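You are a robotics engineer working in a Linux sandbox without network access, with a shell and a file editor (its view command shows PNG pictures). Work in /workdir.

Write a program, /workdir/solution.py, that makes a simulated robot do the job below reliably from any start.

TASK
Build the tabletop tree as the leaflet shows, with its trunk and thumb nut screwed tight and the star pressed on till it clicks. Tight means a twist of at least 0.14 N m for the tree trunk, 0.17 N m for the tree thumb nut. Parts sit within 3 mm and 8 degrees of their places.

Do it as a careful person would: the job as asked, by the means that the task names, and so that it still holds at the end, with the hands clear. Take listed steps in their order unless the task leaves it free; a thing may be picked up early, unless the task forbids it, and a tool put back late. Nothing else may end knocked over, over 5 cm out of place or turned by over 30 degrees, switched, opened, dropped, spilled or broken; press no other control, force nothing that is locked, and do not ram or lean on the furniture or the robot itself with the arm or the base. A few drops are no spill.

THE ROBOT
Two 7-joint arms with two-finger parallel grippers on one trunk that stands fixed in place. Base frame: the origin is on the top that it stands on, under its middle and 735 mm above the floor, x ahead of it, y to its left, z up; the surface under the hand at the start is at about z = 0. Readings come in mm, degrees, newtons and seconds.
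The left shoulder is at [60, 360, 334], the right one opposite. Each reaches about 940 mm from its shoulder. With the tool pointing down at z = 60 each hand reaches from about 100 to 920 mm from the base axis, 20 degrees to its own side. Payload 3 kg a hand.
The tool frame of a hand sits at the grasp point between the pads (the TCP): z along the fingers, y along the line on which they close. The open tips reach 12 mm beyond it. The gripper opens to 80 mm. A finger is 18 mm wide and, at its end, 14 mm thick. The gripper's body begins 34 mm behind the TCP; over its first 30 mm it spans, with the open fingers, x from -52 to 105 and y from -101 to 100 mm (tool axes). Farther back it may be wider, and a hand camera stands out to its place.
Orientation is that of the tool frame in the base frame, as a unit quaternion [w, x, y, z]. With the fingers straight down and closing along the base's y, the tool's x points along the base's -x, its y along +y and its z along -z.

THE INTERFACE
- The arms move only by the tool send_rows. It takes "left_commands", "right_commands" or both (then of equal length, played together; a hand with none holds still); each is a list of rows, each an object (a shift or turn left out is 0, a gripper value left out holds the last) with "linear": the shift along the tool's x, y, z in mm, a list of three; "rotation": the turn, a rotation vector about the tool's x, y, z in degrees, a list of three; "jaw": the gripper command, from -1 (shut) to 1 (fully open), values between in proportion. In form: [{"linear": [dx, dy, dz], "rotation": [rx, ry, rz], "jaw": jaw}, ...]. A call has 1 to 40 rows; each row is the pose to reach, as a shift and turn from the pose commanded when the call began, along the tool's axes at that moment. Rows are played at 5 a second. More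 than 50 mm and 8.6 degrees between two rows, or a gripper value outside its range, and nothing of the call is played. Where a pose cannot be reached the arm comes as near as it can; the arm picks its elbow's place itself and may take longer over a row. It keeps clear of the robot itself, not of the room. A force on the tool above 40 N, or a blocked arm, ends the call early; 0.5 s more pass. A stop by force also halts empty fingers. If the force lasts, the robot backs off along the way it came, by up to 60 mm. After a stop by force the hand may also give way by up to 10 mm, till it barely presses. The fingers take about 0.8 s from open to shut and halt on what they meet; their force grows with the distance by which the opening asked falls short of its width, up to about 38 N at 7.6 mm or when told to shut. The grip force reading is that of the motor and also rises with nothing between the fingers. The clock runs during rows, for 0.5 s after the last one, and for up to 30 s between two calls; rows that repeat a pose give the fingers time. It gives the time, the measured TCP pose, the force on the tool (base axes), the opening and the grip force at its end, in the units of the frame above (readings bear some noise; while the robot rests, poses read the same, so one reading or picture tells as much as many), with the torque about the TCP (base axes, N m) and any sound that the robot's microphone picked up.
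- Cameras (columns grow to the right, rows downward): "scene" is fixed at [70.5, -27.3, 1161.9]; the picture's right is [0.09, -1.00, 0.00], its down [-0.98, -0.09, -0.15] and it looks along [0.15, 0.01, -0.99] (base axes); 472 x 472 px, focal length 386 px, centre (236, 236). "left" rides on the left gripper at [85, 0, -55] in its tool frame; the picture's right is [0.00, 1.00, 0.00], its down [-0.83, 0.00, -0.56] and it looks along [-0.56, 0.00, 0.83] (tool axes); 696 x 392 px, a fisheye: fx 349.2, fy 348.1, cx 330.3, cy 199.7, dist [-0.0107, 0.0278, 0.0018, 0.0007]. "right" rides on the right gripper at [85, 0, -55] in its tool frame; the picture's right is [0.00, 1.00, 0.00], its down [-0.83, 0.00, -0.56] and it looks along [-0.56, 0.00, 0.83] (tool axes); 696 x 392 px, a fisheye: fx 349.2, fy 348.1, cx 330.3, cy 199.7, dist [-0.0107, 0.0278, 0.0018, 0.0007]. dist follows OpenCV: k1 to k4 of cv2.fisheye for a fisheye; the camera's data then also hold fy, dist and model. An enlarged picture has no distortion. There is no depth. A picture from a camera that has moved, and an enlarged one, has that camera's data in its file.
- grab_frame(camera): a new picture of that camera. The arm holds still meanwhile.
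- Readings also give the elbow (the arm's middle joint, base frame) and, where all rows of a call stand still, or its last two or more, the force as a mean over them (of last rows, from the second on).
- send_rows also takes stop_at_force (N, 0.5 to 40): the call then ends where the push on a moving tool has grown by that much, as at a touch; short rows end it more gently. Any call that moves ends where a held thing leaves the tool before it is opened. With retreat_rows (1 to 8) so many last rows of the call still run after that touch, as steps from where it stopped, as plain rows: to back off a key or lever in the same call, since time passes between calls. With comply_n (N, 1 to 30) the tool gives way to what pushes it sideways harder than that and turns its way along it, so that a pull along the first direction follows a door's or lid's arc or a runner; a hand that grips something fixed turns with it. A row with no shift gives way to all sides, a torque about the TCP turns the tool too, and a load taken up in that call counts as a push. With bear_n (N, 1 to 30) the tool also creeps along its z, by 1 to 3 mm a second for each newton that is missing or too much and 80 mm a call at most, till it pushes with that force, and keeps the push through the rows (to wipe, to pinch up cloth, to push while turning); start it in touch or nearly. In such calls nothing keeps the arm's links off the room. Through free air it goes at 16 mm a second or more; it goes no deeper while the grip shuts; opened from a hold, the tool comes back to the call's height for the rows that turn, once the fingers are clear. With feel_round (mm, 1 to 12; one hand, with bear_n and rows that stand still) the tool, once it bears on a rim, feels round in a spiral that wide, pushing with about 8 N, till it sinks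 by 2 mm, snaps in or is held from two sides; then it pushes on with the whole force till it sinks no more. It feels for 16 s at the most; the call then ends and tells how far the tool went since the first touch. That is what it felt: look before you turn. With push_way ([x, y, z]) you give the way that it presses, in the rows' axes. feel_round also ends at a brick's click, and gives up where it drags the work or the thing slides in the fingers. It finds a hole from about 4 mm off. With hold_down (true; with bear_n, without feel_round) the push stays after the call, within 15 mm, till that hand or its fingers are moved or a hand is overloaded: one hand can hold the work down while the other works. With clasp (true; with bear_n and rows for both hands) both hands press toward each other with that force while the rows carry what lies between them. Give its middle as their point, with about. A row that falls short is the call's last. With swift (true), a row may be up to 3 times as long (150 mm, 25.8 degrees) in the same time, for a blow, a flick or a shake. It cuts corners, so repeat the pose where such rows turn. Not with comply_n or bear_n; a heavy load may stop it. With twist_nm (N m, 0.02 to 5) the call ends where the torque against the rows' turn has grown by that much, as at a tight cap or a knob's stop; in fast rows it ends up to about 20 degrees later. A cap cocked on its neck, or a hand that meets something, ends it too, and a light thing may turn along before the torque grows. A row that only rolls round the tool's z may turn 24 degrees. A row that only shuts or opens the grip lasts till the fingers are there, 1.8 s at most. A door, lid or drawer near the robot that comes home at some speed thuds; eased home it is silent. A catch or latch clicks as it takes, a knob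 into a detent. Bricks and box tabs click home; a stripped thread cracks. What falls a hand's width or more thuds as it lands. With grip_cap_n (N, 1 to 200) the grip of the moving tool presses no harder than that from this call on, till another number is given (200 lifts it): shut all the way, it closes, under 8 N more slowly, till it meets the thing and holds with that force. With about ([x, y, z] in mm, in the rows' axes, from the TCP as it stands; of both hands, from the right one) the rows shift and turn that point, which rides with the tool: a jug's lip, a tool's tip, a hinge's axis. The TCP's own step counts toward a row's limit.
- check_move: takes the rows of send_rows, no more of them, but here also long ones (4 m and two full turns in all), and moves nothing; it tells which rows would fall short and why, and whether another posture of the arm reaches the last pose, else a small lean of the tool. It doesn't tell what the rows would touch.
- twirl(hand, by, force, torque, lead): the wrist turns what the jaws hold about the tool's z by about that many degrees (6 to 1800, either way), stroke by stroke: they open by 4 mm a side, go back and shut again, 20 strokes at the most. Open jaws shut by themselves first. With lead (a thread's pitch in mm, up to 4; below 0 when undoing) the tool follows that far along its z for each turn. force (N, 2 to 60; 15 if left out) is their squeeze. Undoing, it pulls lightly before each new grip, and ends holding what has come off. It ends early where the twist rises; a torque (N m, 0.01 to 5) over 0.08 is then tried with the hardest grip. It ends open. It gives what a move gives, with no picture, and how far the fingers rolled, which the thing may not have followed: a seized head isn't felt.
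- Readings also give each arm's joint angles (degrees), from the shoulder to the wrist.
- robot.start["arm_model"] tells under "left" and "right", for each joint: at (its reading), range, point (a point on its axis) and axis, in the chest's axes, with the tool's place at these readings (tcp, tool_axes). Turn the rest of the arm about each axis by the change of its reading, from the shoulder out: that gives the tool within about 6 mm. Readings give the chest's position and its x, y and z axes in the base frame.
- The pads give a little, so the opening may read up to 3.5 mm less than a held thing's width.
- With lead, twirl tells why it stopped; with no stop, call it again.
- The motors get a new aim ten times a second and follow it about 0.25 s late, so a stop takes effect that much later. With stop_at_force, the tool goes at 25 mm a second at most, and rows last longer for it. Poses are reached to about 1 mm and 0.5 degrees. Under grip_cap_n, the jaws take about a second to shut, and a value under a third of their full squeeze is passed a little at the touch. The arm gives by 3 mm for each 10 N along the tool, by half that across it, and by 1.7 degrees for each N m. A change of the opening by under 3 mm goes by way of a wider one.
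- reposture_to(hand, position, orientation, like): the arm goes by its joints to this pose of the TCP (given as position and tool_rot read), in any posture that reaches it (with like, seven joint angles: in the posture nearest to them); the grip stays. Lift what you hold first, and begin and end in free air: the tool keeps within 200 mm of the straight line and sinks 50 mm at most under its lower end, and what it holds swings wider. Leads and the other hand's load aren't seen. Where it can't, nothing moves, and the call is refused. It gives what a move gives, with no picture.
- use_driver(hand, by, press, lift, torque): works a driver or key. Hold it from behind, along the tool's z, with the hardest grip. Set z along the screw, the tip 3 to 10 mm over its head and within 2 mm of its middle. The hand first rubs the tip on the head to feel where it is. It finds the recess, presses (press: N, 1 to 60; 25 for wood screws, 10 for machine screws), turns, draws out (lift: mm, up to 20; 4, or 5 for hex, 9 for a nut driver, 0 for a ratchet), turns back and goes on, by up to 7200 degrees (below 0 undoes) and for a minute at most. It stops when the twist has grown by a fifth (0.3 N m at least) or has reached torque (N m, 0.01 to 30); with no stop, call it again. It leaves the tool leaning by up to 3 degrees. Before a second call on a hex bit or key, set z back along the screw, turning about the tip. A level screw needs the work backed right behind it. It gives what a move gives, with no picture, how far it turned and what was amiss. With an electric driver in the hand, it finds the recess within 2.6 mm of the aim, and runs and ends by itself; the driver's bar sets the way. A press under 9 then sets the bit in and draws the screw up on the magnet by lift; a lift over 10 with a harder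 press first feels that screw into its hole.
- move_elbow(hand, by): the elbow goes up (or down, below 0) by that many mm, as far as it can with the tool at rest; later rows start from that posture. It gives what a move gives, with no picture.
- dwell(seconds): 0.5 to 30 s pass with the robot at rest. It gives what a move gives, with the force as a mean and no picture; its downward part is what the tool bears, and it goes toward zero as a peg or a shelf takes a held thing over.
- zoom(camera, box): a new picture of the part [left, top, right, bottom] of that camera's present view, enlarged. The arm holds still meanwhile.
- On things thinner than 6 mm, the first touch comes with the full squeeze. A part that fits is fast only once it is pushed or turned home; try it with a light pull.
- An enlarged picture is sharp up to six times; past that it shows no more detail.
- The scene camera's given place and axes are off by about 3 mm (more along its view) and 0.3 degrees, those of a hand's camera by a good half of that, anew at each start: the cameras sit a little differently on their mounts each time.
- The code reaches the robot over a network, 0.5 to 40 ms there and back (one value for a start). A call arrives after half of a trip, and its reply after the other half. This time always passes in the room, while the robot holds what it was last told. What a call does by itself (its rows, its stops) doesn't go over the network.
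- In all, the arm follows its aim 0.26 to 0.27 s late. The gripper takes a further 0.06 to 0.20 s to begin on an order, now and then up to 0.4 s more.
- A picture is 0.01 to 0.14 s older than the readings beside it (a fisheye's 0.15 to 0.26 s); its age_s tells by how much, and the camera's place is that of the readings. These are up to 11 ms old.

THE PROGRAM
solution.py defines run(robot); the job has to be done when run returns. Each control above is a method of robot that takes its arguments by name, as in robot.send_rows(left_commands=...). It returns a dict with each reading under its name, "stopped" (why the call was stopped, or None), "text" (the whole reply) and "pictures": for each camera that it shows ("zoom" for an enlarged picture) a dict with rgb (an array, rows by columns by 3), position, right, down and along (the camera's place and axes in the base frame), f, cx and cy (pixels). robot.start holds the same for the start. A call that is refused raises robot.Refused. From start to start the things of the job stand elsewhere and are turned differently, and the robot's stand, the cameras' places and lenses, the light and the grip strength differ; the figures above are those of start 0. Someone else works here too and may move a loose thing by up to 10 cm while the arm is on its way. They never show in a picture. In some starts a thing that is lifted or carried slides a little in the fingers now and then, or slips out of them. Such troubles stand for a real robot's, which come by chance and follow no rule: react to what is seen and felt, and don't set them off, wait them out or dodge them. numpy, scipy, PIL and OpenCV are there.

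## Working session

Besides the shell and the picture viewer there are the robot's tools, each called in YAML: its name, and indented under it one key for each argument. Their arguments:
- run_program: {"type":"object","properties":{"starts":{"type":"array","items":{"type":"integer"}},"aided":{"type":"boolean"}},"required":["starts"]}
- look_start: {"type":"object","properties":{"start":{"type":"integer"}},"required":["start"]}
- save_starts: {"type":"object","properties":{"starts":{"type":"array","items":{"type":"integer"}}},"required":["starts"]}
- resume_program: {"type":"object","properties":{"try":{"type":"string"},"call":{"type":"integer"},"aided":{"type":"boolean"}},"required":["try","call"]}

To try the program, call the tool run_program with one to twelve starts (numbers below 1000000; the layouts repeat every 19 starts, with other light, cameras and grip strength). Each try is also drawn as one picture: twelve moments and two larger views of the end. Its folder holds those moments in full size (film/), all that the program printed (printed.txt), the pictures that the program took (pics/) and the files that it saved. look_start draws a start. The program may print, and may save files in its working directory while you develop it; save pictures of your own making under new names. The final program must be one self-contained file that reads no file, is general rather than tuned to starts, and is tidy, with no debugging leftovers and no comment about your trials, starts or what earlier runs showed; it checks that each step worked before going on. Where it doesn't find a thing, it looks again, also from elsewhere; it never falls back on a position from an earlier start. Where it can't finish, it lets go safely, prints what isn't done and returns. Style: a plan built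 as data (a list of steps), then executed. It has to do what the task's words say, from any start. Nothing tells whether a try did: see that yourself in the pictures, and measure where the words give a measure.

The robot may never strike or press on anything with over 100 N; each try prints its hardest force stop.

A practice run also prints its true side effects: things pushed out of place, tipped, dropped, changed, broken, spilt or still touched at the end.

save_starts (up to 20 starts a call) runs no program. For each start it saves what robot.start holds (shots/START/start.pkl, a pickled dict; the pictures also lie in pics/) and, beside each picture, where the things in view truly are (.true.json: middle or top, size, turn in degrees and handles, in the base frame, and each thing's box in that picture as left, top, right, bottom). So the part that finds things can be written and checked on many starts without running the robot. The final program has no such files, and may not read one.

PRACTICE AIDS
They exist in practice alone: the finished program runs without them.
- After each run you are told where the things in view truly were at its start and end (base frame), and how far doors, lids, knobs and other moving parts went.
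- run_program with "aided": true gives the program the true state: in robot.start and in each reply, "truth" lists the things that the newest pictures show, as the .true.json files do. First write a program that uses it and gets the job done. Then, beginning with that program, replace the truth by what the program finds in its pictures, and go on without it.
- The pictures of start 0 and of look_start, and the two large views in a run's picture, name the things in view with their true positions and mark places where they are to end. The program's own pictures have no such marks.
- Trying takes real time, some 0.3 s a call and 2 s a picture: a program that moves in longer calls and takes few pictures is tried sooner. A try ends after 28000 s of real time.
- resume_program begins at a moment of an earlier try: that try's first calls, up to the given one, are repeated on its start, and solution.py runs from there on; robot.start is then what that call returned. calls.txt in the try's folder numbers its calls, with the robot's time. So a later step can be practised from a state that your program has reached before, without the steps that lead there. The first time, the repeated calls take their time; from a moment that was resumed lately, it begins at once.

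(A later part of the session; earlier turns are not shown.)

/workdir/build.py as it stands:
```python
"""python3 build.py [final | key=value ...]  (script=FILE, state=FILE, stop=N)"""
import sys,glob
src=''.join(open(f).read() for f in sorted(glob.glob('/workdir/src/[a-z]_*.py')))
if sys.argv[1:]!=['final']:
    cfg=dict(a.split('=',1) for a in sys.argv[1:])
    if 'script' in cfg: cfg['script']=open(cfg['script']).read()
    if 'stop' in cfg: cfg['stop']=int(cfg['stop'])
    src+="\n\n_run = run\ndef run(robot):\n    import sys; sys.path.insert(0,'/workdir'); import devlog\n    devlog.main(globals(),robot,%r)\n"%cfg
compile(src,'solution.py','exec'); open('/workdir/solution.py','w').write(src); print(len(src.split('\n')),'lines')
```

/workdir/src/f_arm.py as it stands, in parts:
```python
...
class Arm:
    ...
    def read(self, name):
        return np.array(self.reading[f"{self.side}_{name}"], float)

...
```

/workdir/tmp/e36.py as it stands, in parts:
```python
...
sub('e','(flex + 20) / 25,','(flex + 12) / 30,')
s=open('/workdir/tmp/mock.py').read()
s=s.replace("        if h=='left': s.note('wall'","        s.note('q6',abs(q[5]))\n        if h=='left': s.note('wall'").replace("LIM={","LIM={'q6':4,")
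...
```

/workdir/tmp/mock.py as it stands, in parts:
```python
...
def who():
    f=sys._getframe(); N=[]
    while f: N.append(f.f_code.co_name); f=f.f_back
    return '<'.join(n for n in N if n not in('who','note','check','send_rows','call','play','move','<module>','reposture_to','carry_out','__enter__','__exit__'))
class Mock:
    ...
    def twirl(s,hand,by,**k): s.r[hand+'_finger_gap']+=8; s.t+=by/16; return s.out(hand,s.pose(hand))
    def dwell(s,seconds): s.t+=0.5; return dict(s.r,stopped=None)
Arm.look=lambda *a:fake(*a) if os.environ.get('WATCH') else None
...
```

```bash
cd /workdir && python3 - <<'E'
s=open('tmp/mock.py').read()
s=s.replace("    def dwell(s,seconds)","    def move_elbow(s,hand,by): print('   move_elbow',by,who()); return dict(s.r,stopped=None)\n    def dwell(s,seconds)")
open('tmp/mock.py','w').write(s)
E
(timeout 400 python3 tmp/mock.py 17 > tmp/mock_17.txt 2>&1 &); cat src/b_shapes.py src/c_vision.py
```

```text
# ---------------------------------------------------------------- shapes


def line(start, end, spacing):
    """Samples of a straight edge, each a point and a direction."""
    start, end = np.array(start, float), np.array(end, float)
    count = max(1, round(norm(end - start) / spacing))
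    points = start + np.outer((np.arange(count) + 0.5) / count, end - start)
    return np.stack([points, np.tile(unit(end - start), (count, 1))], 1)


def ring(radius, z, count=48):
    """Samples of a round edge about the z axis."""
    angle = np.arange(count) * 2 * np.pi / count
    cos, sin = np.cos(angle), np.sin(angle)
    return np.stack([np.c_[radius * cos, radius * sin, 0 * cos + z], np.c_[-sin, cos, 0 * cos]], 1)


def drum(radius, low, high):
    return np.vstack([ring(radius, z, 16)[:, 0] for z in (low, high)])


def box(xs, ys, zs):
    return np.stack(np.meshgrid(xs, ys, zs), -1).reshape(-1, 3).astype(float)


def slab(profile, half):
    """The corners of a profile in x and z that is drawn out along y."""
    return np.array([(x, y, z) for x, z in profile for y in (-half, half)], float)


def slab_edges(profile, half, spacing):
    edges = []
    for (x0, z0), (x1, z1) in zip(profile, profile[1:] + profile[:1]):
        edges += [line((x0, y, z0), (x1, y, z1), spacing) for y in (-half, half)]
        edges.append(line((x0, -half, z0), (x0, half, z0), spacing))
    return edges


def surface(corners, spacing):
    """Points spread over a convex solid."""
    points = []
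    for a, b, c in corners[ConvexHull(corners).simplices]:
        count = int(max(norm(b - a), norm(c - a), norm(c - b)) / spacing * 2) + 1
        u, v = np.array(np.triu_indices(count + 1)) / count
        points.append(a + np.outer(u, b - a) + np.outer(1 - v, c - a))
    points = np.vstack([corners, *points])
    return points[np.unique(np.round(points / spacing), axis=0, return_index=True)[1]]


class Shape:
    """Convex solids, the edges that show in a picture, and barrels whose sides show too.

    A dark shape is known to be darker than what lies around it.
    """

    def __init__(self, solids, edges=(), barrels=(), dark=False, spacing=4.0):
        self.planes = [np.unique(ConvexHull(s).equations.round(5), axis=0) for s in solids]
        self.edges = np.vstack([np.zeros((0, 2, 3)), *edges])
        points = np.vstack([*solids, self.edges[:, 0]])
        self.corners = points[ConvexHull(points).vertices]
        self.skin = np.vstack([surface(s, spacing) for s in solids])
        self.middle = (self.corners.min(0) + self.corners.max(0)) / 2
        self.radius = norm(self.corners - self.middle).max()
        self.barrels, self.dark = barrels, dark

    def outline(self, eye):
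        """The edge samples that are seen from eye."""
        edges = [self.edges]
        for ends, count in self.barrels:
            if norm(eye[:2]) > 2 * ends[0][0]:
                for side in (-1, 1):
                    angle = np.arctan2(eye[1], eye[0]) + side * np.arccos(ends[0][0] / norm(eye[:2]))
                    start, end = [(r * np.cos(angle), r * np.sin(angle), z) for r, z in ends[::side]]
                    edges.append(line(start, end, (ends[1][1] - ends[0][1]) / count))
        edges = np.vstack(edges)
        return edges[~self.hides(edges[:, 0], eye, -0.3)]

    def distance(self, points):
        """A lower bound of the distance from the shape to the nearest of some points, 30 mm at most."""
        points = points[((points > self.corners.min(0) - 30) & (points < self.corners.max(0) + 30)).all(1)]
        return min((planes[:, :3] @ points.T + planes[:, 3:]).max(0).min(initial=30) for planes in self.planes)

    def hides(self, points, eye, margin):
        """Which points lie behind the shape, grown by margin, as seen from eye."""
        hidden = np.zeros(len(points), bool)
        if (norm(np.cross(unit(points - eye), self.middle - eye)) > self.radius + 5).all():
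            return hidden
        for planes in self.planes:
            near = points @ planes[:, :3].T + planes[:, 3] - margin
            far = planes[:, :3] @ eye + planes[:, 3] - margin
            share = near / (near - far + 1e-12)
            enter = np.where(near > 0, np.where(far > 0, 2, share), 0).max(1)
            leave = np.where((near <= 0) & (far > 0), share, 1).min(1)
            hidden |= enter < leave
        return hidden


def turned_shape(low, high, *rings):
    """A round part whose side runs from low to high, with further rings; each is a radius and a height."""
    edges = [ring(radius, z) for radius, z in (low, high, *rings)]
    return Shape([np.vstack([ring(*end, 16)[:, 0] for end in (low, high)])], edges, [((low, high), 8)])


def bough_shape(length, notch_up):
    slope = [(length / 2, 0), (length / 2, 3.7), (length / 2 - 26, 26)]
    if notch_up:
        half, web = slope + [(9.4, 26), (7.4, 24), (7.4, 13)], (0, 13)
    else:
        half, web = [(7.4, 13), (7.4, 2), (9.4, 0)] + slope, (13, 26)
    profile = half + [(-x, z) for x, z in reversed(half)]
    wings = [slab([(side * x, z) for x, z in half + [(7.4, 2 * web[0])]], 7) for side in (-1, 1)]
    edges = slab_edges(profile, 7, 3) + [ring(3.5, z, 24) for z in web]
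    return Shape(wings + [box((-12, 12), (-7, 7), web)], edges)


def star_shape():
    angles, radii = np.radians(np.arange(10) * 36), np.tile([29.6, 13.3], 5)
    profile = list(zip(radii * np.sin(angles), 26 + radii * np.cos(angles)))
    rays = [slab([(0, 26), profile[i - 1], profile[i], profile[i + 1]], 5.9) for i in range(0, 10, 2)]
    return Shape(rays + [drum(5.5, 0, 16)], slab_edges(profile, 5.9, 2) + [ring(5.5, 0, 16)])


def rod_shape(low, top, count, *solids):
    """A 6 mm rod with a chamfered tip."""
    edges = [ring(1.9, top, 24), ring(2.9, top - 1.5, 32)]
    return [drum(2.9, low, top - 1.5), *solids], edges, [(((2.9, low), (2.9, top - 1.5)), count)]


def trunk_shape():
    solids, edges, barrels = rod_shape(FOOT_TOP, TRUNK_TOP, 70, drum(13.9, 0, FOOT_TOP))
    edges += [ring(13.9, 0), ring(13.9, FOOT_TOP)]
    return Shape(solids, edges, barrels + [(((13.9, 0), (13.9, FOOT_TOP)), 12)], spacing=3)


BASE_TOP, STUD_TOP, FOOT_TOP, TRUNK_TOP = 26, 10, 26, 197
BASE = Shape([drum(75, 0, BASE_TOP)], [ring(75, BASE_TOP, 120), ring(75, 0, 120)], dark=True, spacing=6)
STUD = Shape(*rod_shape(0, STUD_TOP, 16))
ROD_TIP = Shape(*rod_shape(TRUNK_TOP - 60, TRUNK_TOP, 45))
TRUNK, STAR = trunk_shape(), star_shape()
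COLLAR = turned_shape((27, 0), (25, 20), (15.2, 0), (15.2, 20))
BEAD = turned_shape((12, 0.8), (12, 13.2), (4.3, 0), (4.3, 14), (3.5, 0.8), (3.5, 13.2))
NUT = turned_shape((12.2, 0.6), (12.2, 9.4), (11.85, 0), (11.85, 10), (4.05, 0), (4.05, 10))
LEAFLET = Shape([slab([(0, 0), (193, 265), (205, 0)], 210)],
                [line((0, -210, 0), (0, 210, 0), 5)] + [line((0, y, 0), (193, y, 265), 5) for y in (-210, 210)],
                spacing=10)

PAD_EDGES = np.array([
    [(8.9, 1.5, 8.8), (8.9, 8.5, 8.85)], [(8.9, 9.25, 8), (8.9, 9.35, -5.4)],
    [(-8.6, 1, -6.1), (-8.6, 7, -6.25)], [(8.9, 14.05, 7.6), (8.9, 14.1, -2.9)],
    [(8.15, 8.2, -6.2), (-7.85, 8.2, -6.2)], [(-8.6, 8.25, -7.7), (-8.6, 12.05, -15.2)]])
PAD = 2.5  # the middle of a pad along the tool's z
HAND = Shape([
    np.vstack([box((-19, 19), (-102, 102), [-34]), box((-32, 32), (-102, 102), [-100])]),
    box((-52.5, -20), (-17, 17), (-44.5, -90)),
    slab([(25, -89), (68, -72), (68, -92), (25, -110)], 10),
    slab([(68, -72), (78, -59), (88, -52.5), (97, -49), (104.5, -60), (95, -92), (68, -92)], 16),
    drum(46, -100, -160), box((-22, 22), (-100, 100), (-125, -160))], spacing=6)
FINGER_SOLIDS = [box((-9, 9), (0, 14.5), (-7, 12)),
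                 np.vstack([box((-9, 9), (7.5, 16), [-7]), box((-10.5, 10.5), (14, 27), (-24, -36))])]
FINGER = Shape(FINGER_SOLIDS, spacing=3)
COLUMN, MAST = Shape([drum(95, 0, 410)], spacing=8), Shape([drum(35, 0, 900)], spacing=8)


def both_fingers(items, gap):
    return [(item + (0, gap / 2, 0)) * (1, side, 1) for item in items for side in (-1, 1)]


@functools.lru_cache(None)
def fingers(gap):
    return Shape(both_fingers(FINGER_SOLIDS, gap), spacing=30)


OPEN_PADS = Shape([drum(1, 0, 1)], [line(*edge, 0.5) for edge in both_fingers(PAD_EDGES, 80)])


# ---------------------------------------------------------------- pictures

# Brightness counts for less than colour, as shadows have edges too.
CHANNELS = np.array([[0.33, 0.33, 0.33], [1.6, -1.6, 0], [0.6, 0.6, -1.2]], np.float32).T

# Colours by how much redder and bluer they are than the board, and whether they glare.
COLOURS = {
    "dark": lambda r, b, glare: (r + b < -0.33) & (b - r > 0.25),
    "pale": lambda r, b, glare: (r + b < -0.33) & (b - r <= 0.25) & (r < -0.2),
    "green": lambda r, b, glare: (r + b < -0.33) & (r < -0.2),
    "gold": lambda r, b, glare: (b < -0.3) & (r > -0.18) | glare,
    "red": lambda r, b, glare: (r > 0.25) & (b > -0.05),
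    "wood": lambda r, b, glare: (abs(r - 0.05) < 0.17) & (b > -0.3) & (b - r < 0.16),
    "board": lambda r, b, glare: np.hypot(r, b) < 0.09,
    "paper": lambda r, b, glare: np.hypot(r + 0.11, b - 0.16) < 0.08,
    "mat": lambda r, b, glare: np.hypot(r + 0.28, b - 0.11) < 0.11,
}


def tint(rgb):
    red, green, blue = cv2.split(cv2.log(rgb + 5))
    return red - green, blue - green


class Camera:
    """A hand camera: its lens, its place on the tool with a correction, and how it sees the board's wood."""

    def __init__(self, picture, tool):
        axes = Rotation.from_matrix(np.column_stack([picture["right"], picture["down"], picture["along"]]))
        self.lens = picture
        self.size = np.array(picture["rgb"].shape[1::-1])
        self.mount = inv(tool) @ make_pose(axes.as_matrix(), picture["position"])
        self.fix = np.eye(4)
        self.wood = np.zeros(2)

    def pixels(self, local):
        """Where points in the camera's frame fall in its whole picture."""
        angle = np.arctan2(norm(local[..., :2]), local[..., 2])[..., None]
        bent = angle * np.polyval([*self.lens["dist"][::-1], 1], angle * angle)
        return unit(local[..., :2]) * bent * (self.lens["f"], self.lens["fy"]) + (self.lens["cx"], self.lens["cy"])


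class Eye:
    """A hand camera at a pose of its tool, with the things that may hide others from it."""

    def __init__(self, camera, tool, screens):
        self.camera, self.tool, self.screens = camera, tool, list(screens)

    @property
    def pose(self):
        return self.tool @ self.camera.mount @ self.camera.fix

    def shows(self, local):
        pixels = self.camera.pixels(local)
        return ((pixels > 0) & (pixels < self.camera.size)).all(-1)

    def outline(self, shape, pose, screens=()):
        """The edge samples of a shape at a pose that show from here."""
        eye = origin(self.pose)
        edges = shape.outline(apply(inv(pose), eye))
        edges = edges[self.shows(apply(inv(self.pose) @ pose, edges[:, 0]))]
        for other in [*self.screens, *screens]:
            edges = edges[~other.hides(apply(pose, edges[:, 0]), eye, 0.7)]
        return edges

    def share(self, shape, pose, screens=()):
        """How much of a shape's outline is neither hidden nor out of the picture."""
        return len(self.outline(shape, pose, screens)) / (len(shape.outline(apply(inv(pose), origin(self.pose)))) + 1)


class View(Eye):
    """An enlarged picture."""

    def __init__(self, picture, camera, tool, screens=()):
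        super().__init__(camera, tool, screens)
        self.rgb = picture["rgb"].astype(np.float32)
        self.f, self.centre = picture["f"], np.array([picture["cx"], picture["cy"]])
        self.blurs, self.grains, self.masks = {}, {}, {}

    def project(self, local):
        return self.f * local[..., :2] / np.maximum(local[..., 2:], 1) + self.centre

    def shows(self, local):
        pixels = self.project(local)
        return ((pixels > 3) & (pixels < np.array(self.rgb.shape[1::-1]) - 4)).all(-1) & super().shows(local)

    def scale(self, point):
        """Pixels to the mm at a point."""
        return self.f / max(30, apply(inv(self.pose), point)[2])

    def blurred(self, width):
        level = max(0, round(2 * np.log2(width / 0.8)))
        if level not in self.blurs:
            self.blurs[level] = cv2.GaussianBlur(self.rgb, (0, 0), 0.8 * 2 ** (level / 2))
        return self.blurs[level]

    def grain(self, scale):
        """How much the picture is shrunk to 1.5 pixels a mm, and its edges' doubled directions there."""
        shrink = 1.5 ** -max(0, round(np.log(scale / 1.5) / np.log(1.5)))
        if shrink not in self.grains:
            small = cv2.resize(self.rgb, None, fx=shrink, fy=shrink, interpolation=cv2.INTER_AREA)
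            small = cv2.GaussianBlur(small, (0, 0), 0.9)
            level = small.mean(-1, keepdims=True) + 20
            dy, dx = (d @ CHANNELS / level for d in np.gradient(small, axis=(0, 1)))
            xx, yy, xy = (dx * dx).sum(-1), (dy * dy).sum(-1), (dx * dy).sum(-1)
            grain = np.dstack([xx - yy, 2 * xy]) / (xx + yy + 0.03 ** 2)[..., None]
            self.grains[shrink] = cv2.GaussianBlur(grain, (0, 0), 0.8)
        return shrink, self.grains[shrink]

    def mask(self, colour):
        """Where the picture has a colour."""
        if colour not in self.masks:
            rgb = self.blurred(1.1)
            red, blue = tint(rgb)
            glare = cv2.inRange(rgb, (235,) * 3, (256,) * 3) > 0
            self.masks[colour] = COLOURS[colour](red - self.camera.wood[0], blue - self.camera.wood[1], glare)
        return self.masks[colour]

    def matches(self, colour, points):
        """Which points of the room show in this view with a colour."""
        local = apply(inv(self.pose), points)
        x, y = np.moveaxis(self.project(local).round().astype(int), -1, 0)
        match = self.mask(colour)[y.clip(0, self.rgb.shape[0] - 1), x.clip(0, self.rgb.shape[1] - 1)]
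        match[match] = self.shows(local[match])
        return match

    def trace(self, edges, local):
        """The pixels of edge samples, and the directions across the edges there."""
        pixels = self.project(apply(local, edges[:, 0]))
        along = unit(self.project(apply(local, edges[:, 0] + 0.1 * edges[:, 1])) - pixels)
        return pixels, along[:, ::-1] * (-1, 1)


def nearest_edges(view, pixels, across, reach, dark):
    """For each sample the offset in pixels to the likeliest edge within reach, and its strength."""
    blur = max(0.8, reach / 6)
    steps = np.linspace(-1.25, 1.25, 21) * reach
    along = across[:, ::-1] * (1, -1)
    colours = 0
    for aside in (-2 * blur, 0, 2 * blur):
        spots = (pixels + aside * along)[:, None] + steps[:, None] * across[:, None]
        colours = colours + cv2.remap(view.blurred(blur), spots.astype(np.float32), None, cv2.INTER_CUBIC,
                                      borderMode=cv2.BORDER_REPLICATE) / 3
    pace = steps[1] - steps[0]
    rise = (colours[:, 2:] - colours[:, :-2]) @ CHANNELS / (2 * pace)
    slope = np.maximum(rise[..., 0], 0) if dark else norm(rise)
    before, here, after = slope[:, :-2], slope[:, 1:-1], slope[:, 2:]
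    offset = steps[2:-2] + pace * np.clip(0.5 * (before - after) / (before - 2 * here + after - 1e-9), -0.5, 0.5)
    contrast = here * 2.5 * np.hypot(blur, 1) / (colours[:, 2:-2].mean(-1) + 20)
    strength = contrast ** 2 / (contrast ** 2 + 0.12 ** 2) * ((here >= before) & (here >= after))
    best = np.argmax(strength * np.sqrt(contrast) * np.exp(-1.5 * (offset / reach) ** 2), 1)
    rows = np.arange(len(pixels))
    return offset[rows, best], strength[rows, best]


def adjust(shape, views, locate, spread, reaches, screens=()):
    """Fits the numbers x so that the shape at locate(x, view) lies on the edges in the views.

    spread is how far each number may be from zero, reaches how far edges are sought in each round.
    """
    spread = np.array(spread, float)
    x = np.zeros(len(spread))
    for reach in reaches:
        slopes, misses, weights, widths = [], [], [], []
        for view in views:
            pose, back = locate(x, view), inv(view.pose)
            edges = view.outline(shape, pose, screens)
            if len(edges) < 5:
                continue
            pixels, across = view.trace(edges, back @ pose)
            span = max(3.0, reach * view.scale(apply(pose, edges[:, 0].mean(0))))
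            miss, strength = nearest_edges(view, pixels, across, span, shape.dark)
            moved = [view.project(apply(back @ locate(x + 0.01 * step, view), edges[:, 0])) for step in np.eye(len(x))]
            slopes.append(((np.array(moved) - pixels) * across).sum(-1).T / 0.01)
            misses.append(miss)
            weights.append(strength)
            widths.append(np.full(len(miss), span))
        if not slopes:
            break
        slopes, misses, weights, widths = (np.concatenate(v) for v in (slopes, misses, weights, widths))
        change = np.zeros(len(x))
        for tolerance in (0.8, 0.5, 0.3, 0.2, 0.2):
            trust = weights / (1 + ((misses - slopes @ change) / (tolerance * widths)) ** 2) ** 2 / (0.5 * widths) ** 2
            normal = (slopes.T * trust) @ slopes + np.diag(spread ** -2)
            change = np.linalg.solve(normal, slopes.T @ (trust * misses) - x / spread ** 2)
        x = x + change
    return x


def agreement(shape, pose, views, screens=()):
    """The share of a shape's visible outline that lies on edges in the views."""
    hits = []
    for view in views:
        edges = view.outline(shape, pose, screens)
        if len(edges):
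            slack = max(1.3, 0.5 * view.scale(apply(pose, edges[:, 0].mean(0))))
            miss, strength = nearest_edges(view, *view.trace(edges, inv(view.pose) @ pose), 2.5 * slack, shape.dark)
            hits.extend(strength * np.exp(-0.5 * (miss / slack) ** 2))
    return np.sum(hits) / (len(hits) + 5)


def fit(shape, pose, views, spread, reach=2.5, screens=(), frame=None):
    """The pose near the given one that suits the views best. spread is along and about the frame's axes."""
    frame = shift(*apply(pose, shape.middle)) if frame is None else frame
    rest = inv(frame) @ pose

    def locate(x, view=None):
        return frame @ twist(x) @ rest

    return locate(adjust(shape, views, locate, spread, np.geomspace(reach, 0.9, 5), screens))


def grid(*reaches, step=1.5):
    """Shifts along x, y and z, each up to its reach."""
    return box(*(np.arange(-(reach // step), reach // step + 1) * step for reach in reaches))


def sweep(shape, pose, view, shifts, screens=()):
    """A quick measure of agreement for each of many shifts of a pose."""
    edges = view.outline(shape, pose, screens)
    if len(edges) < 12:
        return np.zeros(len(shifts))
    edges = edges[np.linspace(0, len(edges) - 1, min(len(edges), 70)).astype(int)]
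    back = inv(view.pose)
    across = view.trace(edges, back @ pose)[1]
    doubled = np.c_[across[:, 0] ** 2 - across[:, 1] ** 2, 2 * across.prod(1)].astype(np.float32)
    shrink, grain = view.grain(view.scale(apply(pose, edges[:, 0].mean(0))))
    x, y, z = (np.add.outer(a, b) for a, b in zip((back[:3, :3] @ shifts.T).astype(np.float32),
                                                  apply(back @ pose, edges[:, 0]).T.astype(np.float32)))
    zoom, centre = np.float32(view.f * shrink) / z, ((view.centre + 0.5) * shrink - 0.5).astype(np.float32)
    seen = cv2.remap(grain, x * zoom + centre[0], y * zoom + centre[1], cv2.INTER_NEAREST)
    return seen.reshape(len(shifts), -1) @ doubled.ravel() / (len(edges) + 5)


def search(shape, poses, views, shifts, screens=()):
    """The best shift of each pose, as (score, pose), the best first."""
    found = []
    for pose in poses:
        scores = sum(sweep(shape, pose, view, shifts, screens) for view in views) / len(views)
        found.append((scores.max(), shift(*shifts[scores.argmax()]) @ pose))
    return sorted(found, key=lambda item: -item[0])
```

```bash
cd /workdir && cat src/d_scene.py; python3 build.py final; python3 -m pyflakes solution.py 2>&1 | head; awk 'length>120' solution.py | wc -l;  awk 'length>125' solution.py | wc -l; awk 'length>130' solution.py | wc -l
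```

```text
# ---------------------------------------------------------------- the table and what is on it

BOARD_TOP, CLUTTER_TOP = 9, 80
FOUND = 0.5  # the agreement from which a thing counts as seen


@dataclass(eq=False)
class Thing:
    """rests are the ways it can lie on a floor at z = 0, the usual one first."""
    shape: Shape
    pose: np.ndarray = None
    name: str = ""
    colour: str = "wood"
    rests: list = field(default_factory=list)

    @property
    def middle(self):
        return apply(self.pose, self.shape.middle)

    def hides(self, points, eye, margin):
        back = inv(self.pose)
        return self.shape.hides(apply(back, points), apply(back, eye), margin)

    def overlaps(self, others, depth):
        """Whether the thing and one of the others, the robot aside, reach into each other by more than depth."""
        for other in (other for other in others if other.shape not in (COLUMN, MAST)):
            apart = norm(self.middle - other.middle)
            if apart < 13:
                return True
            if apart < self.shape.radius + other.shape.radius:
                for a, b in ((self, other), (other, self)):
                    points = apply(inv(a.pose), apply(b.pose, b.shape.skin))
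                    if any(((points @ p[:, :3].T + p[:, 3]).max(1) < -depth).any() for p in a.shape.planes):
                        return True
        return False


def resting(shape, *turns):
    """Poses that set a shape, turned in these ways, on z = 0 with its middle over the origin."""
    poses = [way @ shift(*-shape.middle) for way in turns]
    return [shift(z=-apply(pose, shape.corners)[:, 2].min()) @ pose for pose in poses]


class Floor:
    """The height of the table cell by cell: the mat, the board on it, and unknown things."""
    STEP, CORNER, CELLS = 4, np.array([-40, -800]), (220, 400)

    def __init__(self, views):
        seen = {colour: self.map(views, colour, z) for colour, z in (("board", BOARD_TOP), ("mat", 0))}
        self.board = self.largest(seen["board"] & ~seen["mat"], 3)
        rim = cv2.convexHull(cv2.findNonZero(self.board.astype(np.uint8)))
        self.board = cv2.fillConvexPoly(np.zeros(self.CELLS, np.uint8), rim, 1) > 0
        table = self.opened(seen["mat"], 7) | self.board
        clutter = self.opened(~table, 15)
        self.heights = np.where(clutter, CLUTTER_TOP, self.board * BOARD_TOP)
        self.low, self.high = (pick(self.points(0)[table], 0)[:2] for pick in (np.min, np.max))

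    def points(self, z):
        cells = np.moveaxis(np.indices(self.CELLS), 0, -1) * self.STEP + self.CORNER
        return np.dstack([cells, np.zeros(self.CELLS) + z])

    def map(self, views, colour, z):
        return np.any([view.matches(colour, self.points(z)) for view in views], 0)

    @staticmethod
    def opened(mask, size):
        disc = cv2.getStructuringElement(cv2.MORPH_ELLIPSE, (size, size))
        return cv2.morphologyEx(mask.astype(np.uint8), cv2.MORPH_OPEN, disc) > 0

    def largest(self, mask, size):
        _, labels, stats, _ = cv2.connectedComponentsWithStats(self.opened(mask, size).astype(np.uint8))
        return labels == 1 + np.argmax(np.r_[stats[1:, cv2.CC_STAT_AREA], 0])

    def at(self, points):
        cells = np.round((np.asarray(points)[..., :2] - self.CORNER) / self.STEP).astype(int)
        return self.heights[tuple(np.moveaxis(np.clip(cells, 0, np.array(self.CELLS) - 1), -1, 0))]


def patches(view, colour, floor, known):
    """The patches of a colour that no known thing explains, as points a little above the table."""
    mask = Floor.opened(view.mask(colour)[::2, ::2], 3)
    eye = origin(view.pose)
    rays = np.c_[(2 * np.c_[columns, rows] - view.centre) / view.f, np.ones(len(rows))] @ view.pose[:3, :3].T
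    points = eye + rays * (BOARD_TOP + 14 - eye[2]) / np.minimum(rays[:, 2:], -0.1)
    keep = view.shows(apply(inv(view.pose), points))
    for thing in [*known, *view.screens]:
        keep[keep] = ~thing.hides(points[keep], eye, 4)
    mask[rows, columns] = keep
    labels = cv2.connectedComponents(cv2.dilate(mask.astype(np.uint8), np.ones((7, 7))))[1][rows, columns] * keep
    found = [points[labels == label] for label in np.unique(labels[keep])]
    return [patch for patch in found
            if 4 * len(patch) > 150 * view.scale(patch[0]) ** 2 and floor.at(patch.mean(0)) < CLUTTER_TOP]


def strip(patch):
    """The middle, heading and length of the fullest straight strip in a patch."""
    yaws = np.radians(np.arange(0, 180, 4))
    across = (patch[:, :2] - patch[:, :2].mean(0)) @ [-np.sin(yaws), np.cos(yaws)]
    offsets = np.arange(-60, 61, 6)
    counts = (abs(across[::len(patch) // 300 + 1, :, None] - offsets) < 9).sum(0)
    way, offset = np.unravel_index(counts.argmax(), counts.shape)
    inside = abs(across[:, way] - offsets[offset]) < 22
    middle, size, yaw = cv2.minAreaRect(patch[inside, :2].astype(np.float32))
    return np.array(middle), yaw + 90 * (size[1] > size[0]), max(size)


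def guesses(thing, rest, views, floor, marks):
    """Rough poses for a thing in one of its rests, as (score, pose, view). marks are its colour's patches."""
    def standing(place, yaws, tilts=(0,)):
        return [shift(*place[:2], BOARD_TOP - 3 if tilt else floor.at(place) % CLUTTER_TOP)
                @ turn(z=yaw) @ turn(y=tilt) @ rest for yaw in yaws for tilt in tilts]

    yaws = range(0, 360, 12) if 1 < lean(rest) < 179 or thing.shape is STAR else [0]
    if thing.colour == "wood":
        for place in grid(450, 720, 0, step=90) + (400, 0, 20):
            near = [view for view in views if view.shows(apply(inv(view.pose), place))]
            for view in sorted(near, key=lambda v: norm(origin(v.pose) - place))[:2]:
                yield from ((*peak, view) for peak in peaks(thing.shape, standing(place, yaws), view, floor))
    for view, patch in marks:
        place, tilts = patch.mean(0), [0]
        if thing.colour in ("dark", "pale"):
            place, yaw, length = strip(patch)
            if abs(length - np.ptp(thing.shape.corners[:, 0])) > 25:
                continue
            yaws = [yaw + side + off for side in (0, 180)[:1 + (abs(rest[2, 1]) > 0.5)] for off in (-4, -2, 0, 2, 4)]
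            if (floor.at(place + grid(16, 16, 0, step=16)[:, :2] * length / 60) == 0).any():
                tilts += [-10, -5, 5, 10]
        reach = 24 if thing.shape is STAR else 14
        yield *search(thing.shape, standing(place, yaws, tilts), [view], grid(reach, reach, 0))[0], view


def peaks(shape, poses, view, floor):
    """The good places for a shape within a tile of the table."""
    shifts = grid(48, 48, 0, step=1.6)
    free = floor.at(origin(poses[0]) + shifts) < CLUTTER_TOP
    if not free.any():
        return
    scores = np.array([sweep(shape, pose, view, shifts) for pose in poses]) * free
    for _ in range(3):
        way, spot = np.unravel_index(scores.argmax(), scores.shape)
        yield scores[way, spot], shift(*shifts[spot]) @ poses[way]
        scores[:, norm(shifts - shifts[spot]) < 18] = 0


def colour_share(thing, pose, view, screens):
    """How much of what shows of a thing at a pose has its colour."""
    eye = origin(view.pose)
    points = apply(pose, thing.shape.skin[::len(thing.shape.skin) // 150 + 1])
    points = points[Thing(thing.shape, pose).hides(points, eye, -1.5) & view.shows(apply(inv(view.pose), points))]
    for other in [*view.screens, *screens]:
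        points = points[~other.hides(points, eye, 1)]
    near = 0.42 * view.matches("green", points) * (thing.colour in ("dark", "pale"))
    return np.maximum(view.matches(thing.colour, points), near).sum() / (len(points) + 1)


def likeness(thing, pose, views, screens):
    """How well a thing at a pose explains the views. Its colour counts for less where two views agree on its edges."""
    edges = min(agreement(thing.shape, pose, [view], screens) for view in views)
    colour = np.mean([colour_share(thing, pose, view, screens) for view in views])
    return edges * np.clip(colour / 0.55, 0.7 * (len(views) > 1), 1)


def nearest_rest(thing, pose):
    return max(thing.rests, key=lambda rest: rest[2, :3] @ pose[2, :3])


def levelled(thing, pose):
    """The pose, turned about the thing's middle into the nearest of its rests."""
    rest = nearest_rest(thing, pose)
    level = turn(z=heading(pose @ inv(rest))) @ rest
    return shift(*apply(pose, thing.shape.middle) - apply(level, thing.shape.middle)) @ level


def grounded(thing, pose, view, floor):
    """The pose, moved along the line of sight till the thing rests on the table."""
    points = apply(pose, thing.shape.skin)
    underside = points[points[:, 2] < points[:, 2].min() + 1.5]
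    stand = apply(nearest_rest(thing, pose), thing.shape.skin)[:, 2].min()
    ray = apply(pose, thing.shape.middle) - origin(view.pose)
    return shift(*ray * (np.median(floor.at(underside) % CLUTTER_TOP) + stand - underside[:, 2].min()) / ray[2]) @ pose


def settle(thing, pose, views, floor, screens):
    """Fits a thing on the table, level unless a slant suits the views clearly better. Gives a score too."""
    level = grounded(thing, levelled(thing, pose), views[0], floor)
    level = fit(thing.shape, level, views, (4, 4, 0.3, 0.05, 0.05, 3), 3, screens)
    options = [(likeness(thing, level, views, screens), level)]
    if len(thing.rests) > 1 and (options[0][0] < 0.85 or len(views) > 1):
        for start in (level, pose):
            slanted = fit(thing.shape, start, views, (4, 4, 4, 6, 6, 3), 4, screens)
            score = likeness(thing, slanted, views, screens) - 0.05
            options.append((score, slanted if len(views) > 1 else grounded(thing, slanted, views[0], floor)))
    return max(options, key=first)


def find(things, views, floor, known, thorough):
    """Gives a pose to those things that the views show. Wooden ones are sought lying over only if thorough."""
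    marks = {colour: [(view, patch) for view in views if colour != "wood" for patch in patches(view, colour, floor, known)]
             for colour in {thing.colour for thing in things}}
    finds = []
    for thing in {thing.shape: thing for thing in things}.values():
        for rest in thing.rests if thorough or thing.colour != "wood" else thing.rests[:1]:
            rough = sorted(guesses(thing, rest, views, floor, marks[thing.colour]), key=lambda guess: -guess[0])
            tried = []
            for score, pose, view in rough:
                found = Thing(thing.shape, pose)
                if score < max(0.2, 0.6 * rough[0][0]) or len(tried) > 3 + 2 * sum(t.shape is thing.shape for t in things):
                    break
                if sum(norm(found.middle - place) < 15 for place in tried) < 2 and not found.overlaps(known, 6):
                    tried.append(found.middle)
                    score, found.pose = settle(thing, pose, [view], floor, known)
                    score -= 0.03 * (rest is not thing.rests[0])
                    finds.append((score * min(1, view.share(thing.shape, found.pose, known) / 0.8), found))
    taken = list(known)
    for score, found in sorted(finds, key=lambda item: -item[0]):
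        wanted = [thing for thing in things if thing.shape is found.shape and thing.pose is None]
        if wanted and score > FOUND and not found.overlaps(taken, 3):
            wanted[0].pose = found.pose
            taken.append(wanted[0])


def find_leaflet(views, floor):
    """The leaflet's pose, from its lower edge: the near side of the largest patch of paper."""
    paper = floor.largest(floor.map(views, "paper", BOARD_TOP) & floor.board, 3)
    points = floor.points(BOARD_TOP)[paper]
    if len(points) < 500:
        return None
    edge = points[points[:, 0] < points[:, 0].min() + 30]
    start = shift(edge[:, 0].min(), (edge[:, 1].min() + edge[:, 1].max()) / 2, BOARD_TOP)
    return search(LEAFLET, [start @ turn(z=yaw) for yaw in range(-12, 13, 2)], views, grid(16, 24, 0, step=2))[0][1]


def wood_tint(views):
    """The tint of the board, which is the commonest warm one."""
    tints = np.vstack([np.dstack(tint(view.blurred(1.1)[::8, ::8])).reshape(-1, 2) for view in views])
    warm = tints[(tints[:, 0] > 0.03) & (tints[:, 0] - tints[:, 1] > 0.22)]
    middle = np.median(warm, 0)
    for reach in (0.12, 0.08, 0.05, 0.05):
        middle = warm[norm(warm - middle) < reach].mean(0)
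    return middle


2116 lines
python3.13: No module named pyflakes
19
6
0
```

```bash
cd /workdir && cat tmp/ed.py; awk 'length>120 {print FILENAME":"FNR": "$0}' src/*.py; cat > tmp/unused.py <<'E'
import ast,re,collections
src=open('/workdir/solution.py').read(); t=ast.parse(src)
used=collections.Counter()
for n in ast.walk(t):
    if isinstance(n,ast.Name) and isinstance(n.ctx,ast.Load): used[n.id]+=1
    if isinstance(n,ast.Attribute) and isinstance(n.ctx,ast.Load): used[n.attr]+=1
for n in ast.walk(t):
    if isinstance(n,(ast.FunctionDef,ast.ClassDef)) and not used[n.name] and not n.name.startswith('__'): print('unused def',n.name)
    if isinstance(n,(ast.Import,ast.ImportFrom)):
        for a in n.names:
            if not used[a.asname or a.name]: print('unused import',a.name)
    if isinstance(n,ast.Attribute) and isinstance(n.ctx,ast.Store) and not used[n.attr]: print('unused attr',n.attr)
    if isinstance(n,ast.FunctionDef):
        L={m.id for m in ast.walk(n) if isinstance(m,ast.Name) and isinstance(m.ctx,ast.Load)}
        S={m.id for m in ast.walk(n) if isinstance(m,ast.Name) and isinstance(m.ctx,ast.Store)}|{a.arg for a in n.args.args}
        for v in S-L-{'_','self'}: print('unused local',n.name,v)
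for n in t.body:
    if isinstance(n,ast.Assign):
        for m in ast.walk(n.targets[0]):
            if isinstance(m,ast.Name) and not used[m.id]: print('unused const',m.id)
import builtins
D={m.id for m in ast.walk(t) if isinstance(m,ast.Name) and isinstance(m.ctx,ast.Store)}|{m.name for m in ast.walk(t) if isinstance(m,(ast.FunctionDef,ast.ClassDef))}|{m.arg for m in ast.walk(t) if isinstance(m,ast.arg)}|{a.asname or a.name for m in ast.walk(t) if isinstance(m,(ast.Import,ast.ImportFrom)) for a in m.names}|set(dir(builtins))|{m.name for m in ast.walk(t) if isinstance(m,ast.ExceptHandler)}
print('undefined',{m.id for m in ast.walk(t) if isinstance(m,ast.Name)}-D)
E
python3 tmp/unused.py; cat tmp/mock_17.txt
```

```text
def sub(f,a,b):
    f='/workdir/src/'+[x for x in __import__('os').listdir('/workdir/src') if x.startswith(f) and x.endswith('.py')][0]
    s=open(f).read(); assert s.count(a)==1,(f,a,s.count(a)); open(f,'w').write(s.replace(a,b))
def between(f,a,b,new):
    f='/workdir/src/'+[x for x in __import__('os').listdir('/workdir/src') if x.startswith(f) and x.endswith('.py')][0]
    s=open(f).read(); i=s.index(a); j=s.index(b,i) if b else len(s); open(f,'w').write(s[:i]+new+s[j:])
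src/d_scene.py:199:     marks = {colour: [(view, patch) for view in views if colour != "wood" for patch in patches(view, colour, floor, known)]
src/d_scene.py:208:                 if score < max(0.2, 0.6 * rough[0][0]) or len(tried) > 3 + 2 * sum(t.shape is thing.shape for t in things):
src/e_plan.py:24:         places = [inv(other.tool @ shift(z=-a)) @ self.tool @ shift(z=-b) for a, b in ((0, 0), (0, 25), (25, 0), (50, 0))]
src/e_plan.py:73:         grips += holds([(max(0, pitch) / 15, 0, max(lowest, 0.6 * height), width, 1.5 * (abs(pitch) > 40))], [pitch], liked)
src/e_plan.py:93:     return Part(shape, None, f"{size} {colour} bough", colour, resting(shape, UPRIGHT, ON_SIDE, UPSIDE_DOWN), HALF_TURNS,
src/e_plan.py:98:     grips = holds([(0, 0, TRUNK_TOP - 16.5, 6, 0)], [0]) + holds([(x, 0, z, 6, 2) for x in (0, -3) for z in (85, 105)], [-60])
src/e_plan.py:176:         """Rough joint angles for a pose. The elbow is up, and tucked in where it would stand out behind the shoulder."""
src/e_plan.py:262:         return self.under(roofs, *(poses[:, :3, :3] @ shape.skin.T.astype(np.float32) + poses[:, :3, 3:]).swapaxes(0, 1))
src/e_plan.py:274:             riders += [(held.shape, pivoted(pitch) @ held.pose) for pitch in (0, -20, 20, -45, 45)[:1 + 4 * arm.part.lopsided]]
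src/e_plan.py:286:         costs[fine] += np.where(short > slack, np.inf, np.minimum(short, 2) + short / 25 + self.COSTS @ (lifts[1:] > short))
src/e_plan.py:337:             found += ways([Way(way.cost + 1 + skew / 20, way.arm, hold)], space, UPRIGHT, poses, np.clip(height - 1, 2, 10.5))
src/g_world.py:19:         return [thing for thing in [*self.fixtures, self.base, *self.parts] if thing.pose is not None and thing is not without]
src/g_world.py:191:         starts = [tip.pose] + [pose for _, pose in search(tip.shape, tiles, views, grid(3, 3, 0, step=0.75), others)[:6]]
src/h_job.py:11: FOOT_WAY = [pose @ holds([(-5.5, 0, 21, 28, 0)], [-49])[0].tool for pose in (shift(-25), UPRIGHT, turn(z=-15), turn(z=-30))]
src/h_job.py:63:             if all(rows_between(spot, other, 9) > 5 for other in tried) and len(tried) < (30 if best[1] is None else 12):
src/h_job.py:156:                 free = (way for way in presses if np.isfinite(space.rate(way.arm.reach, path @ way.tool, 0, 1, [0])[0]).all())
src/h_job.py:384:         found = ways(self.first_ways([helper], STEADYING[helper.reach.side]), self.space(self.base), shift(*place), [UPRIGHT], 1)
src/h_job.py:438:         """Grips and turns about the rod, pressing down. Tells whether the part stands fast against the torque, twice."""
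src/h_job.py:549:     return plan + [(Job.screw_nut, round_part("thumb nut", "gold", NUT, level + 26), 0.28), (Job.press_star, star(), 20)]
unused def run
unused local locate view
undefined set()
```

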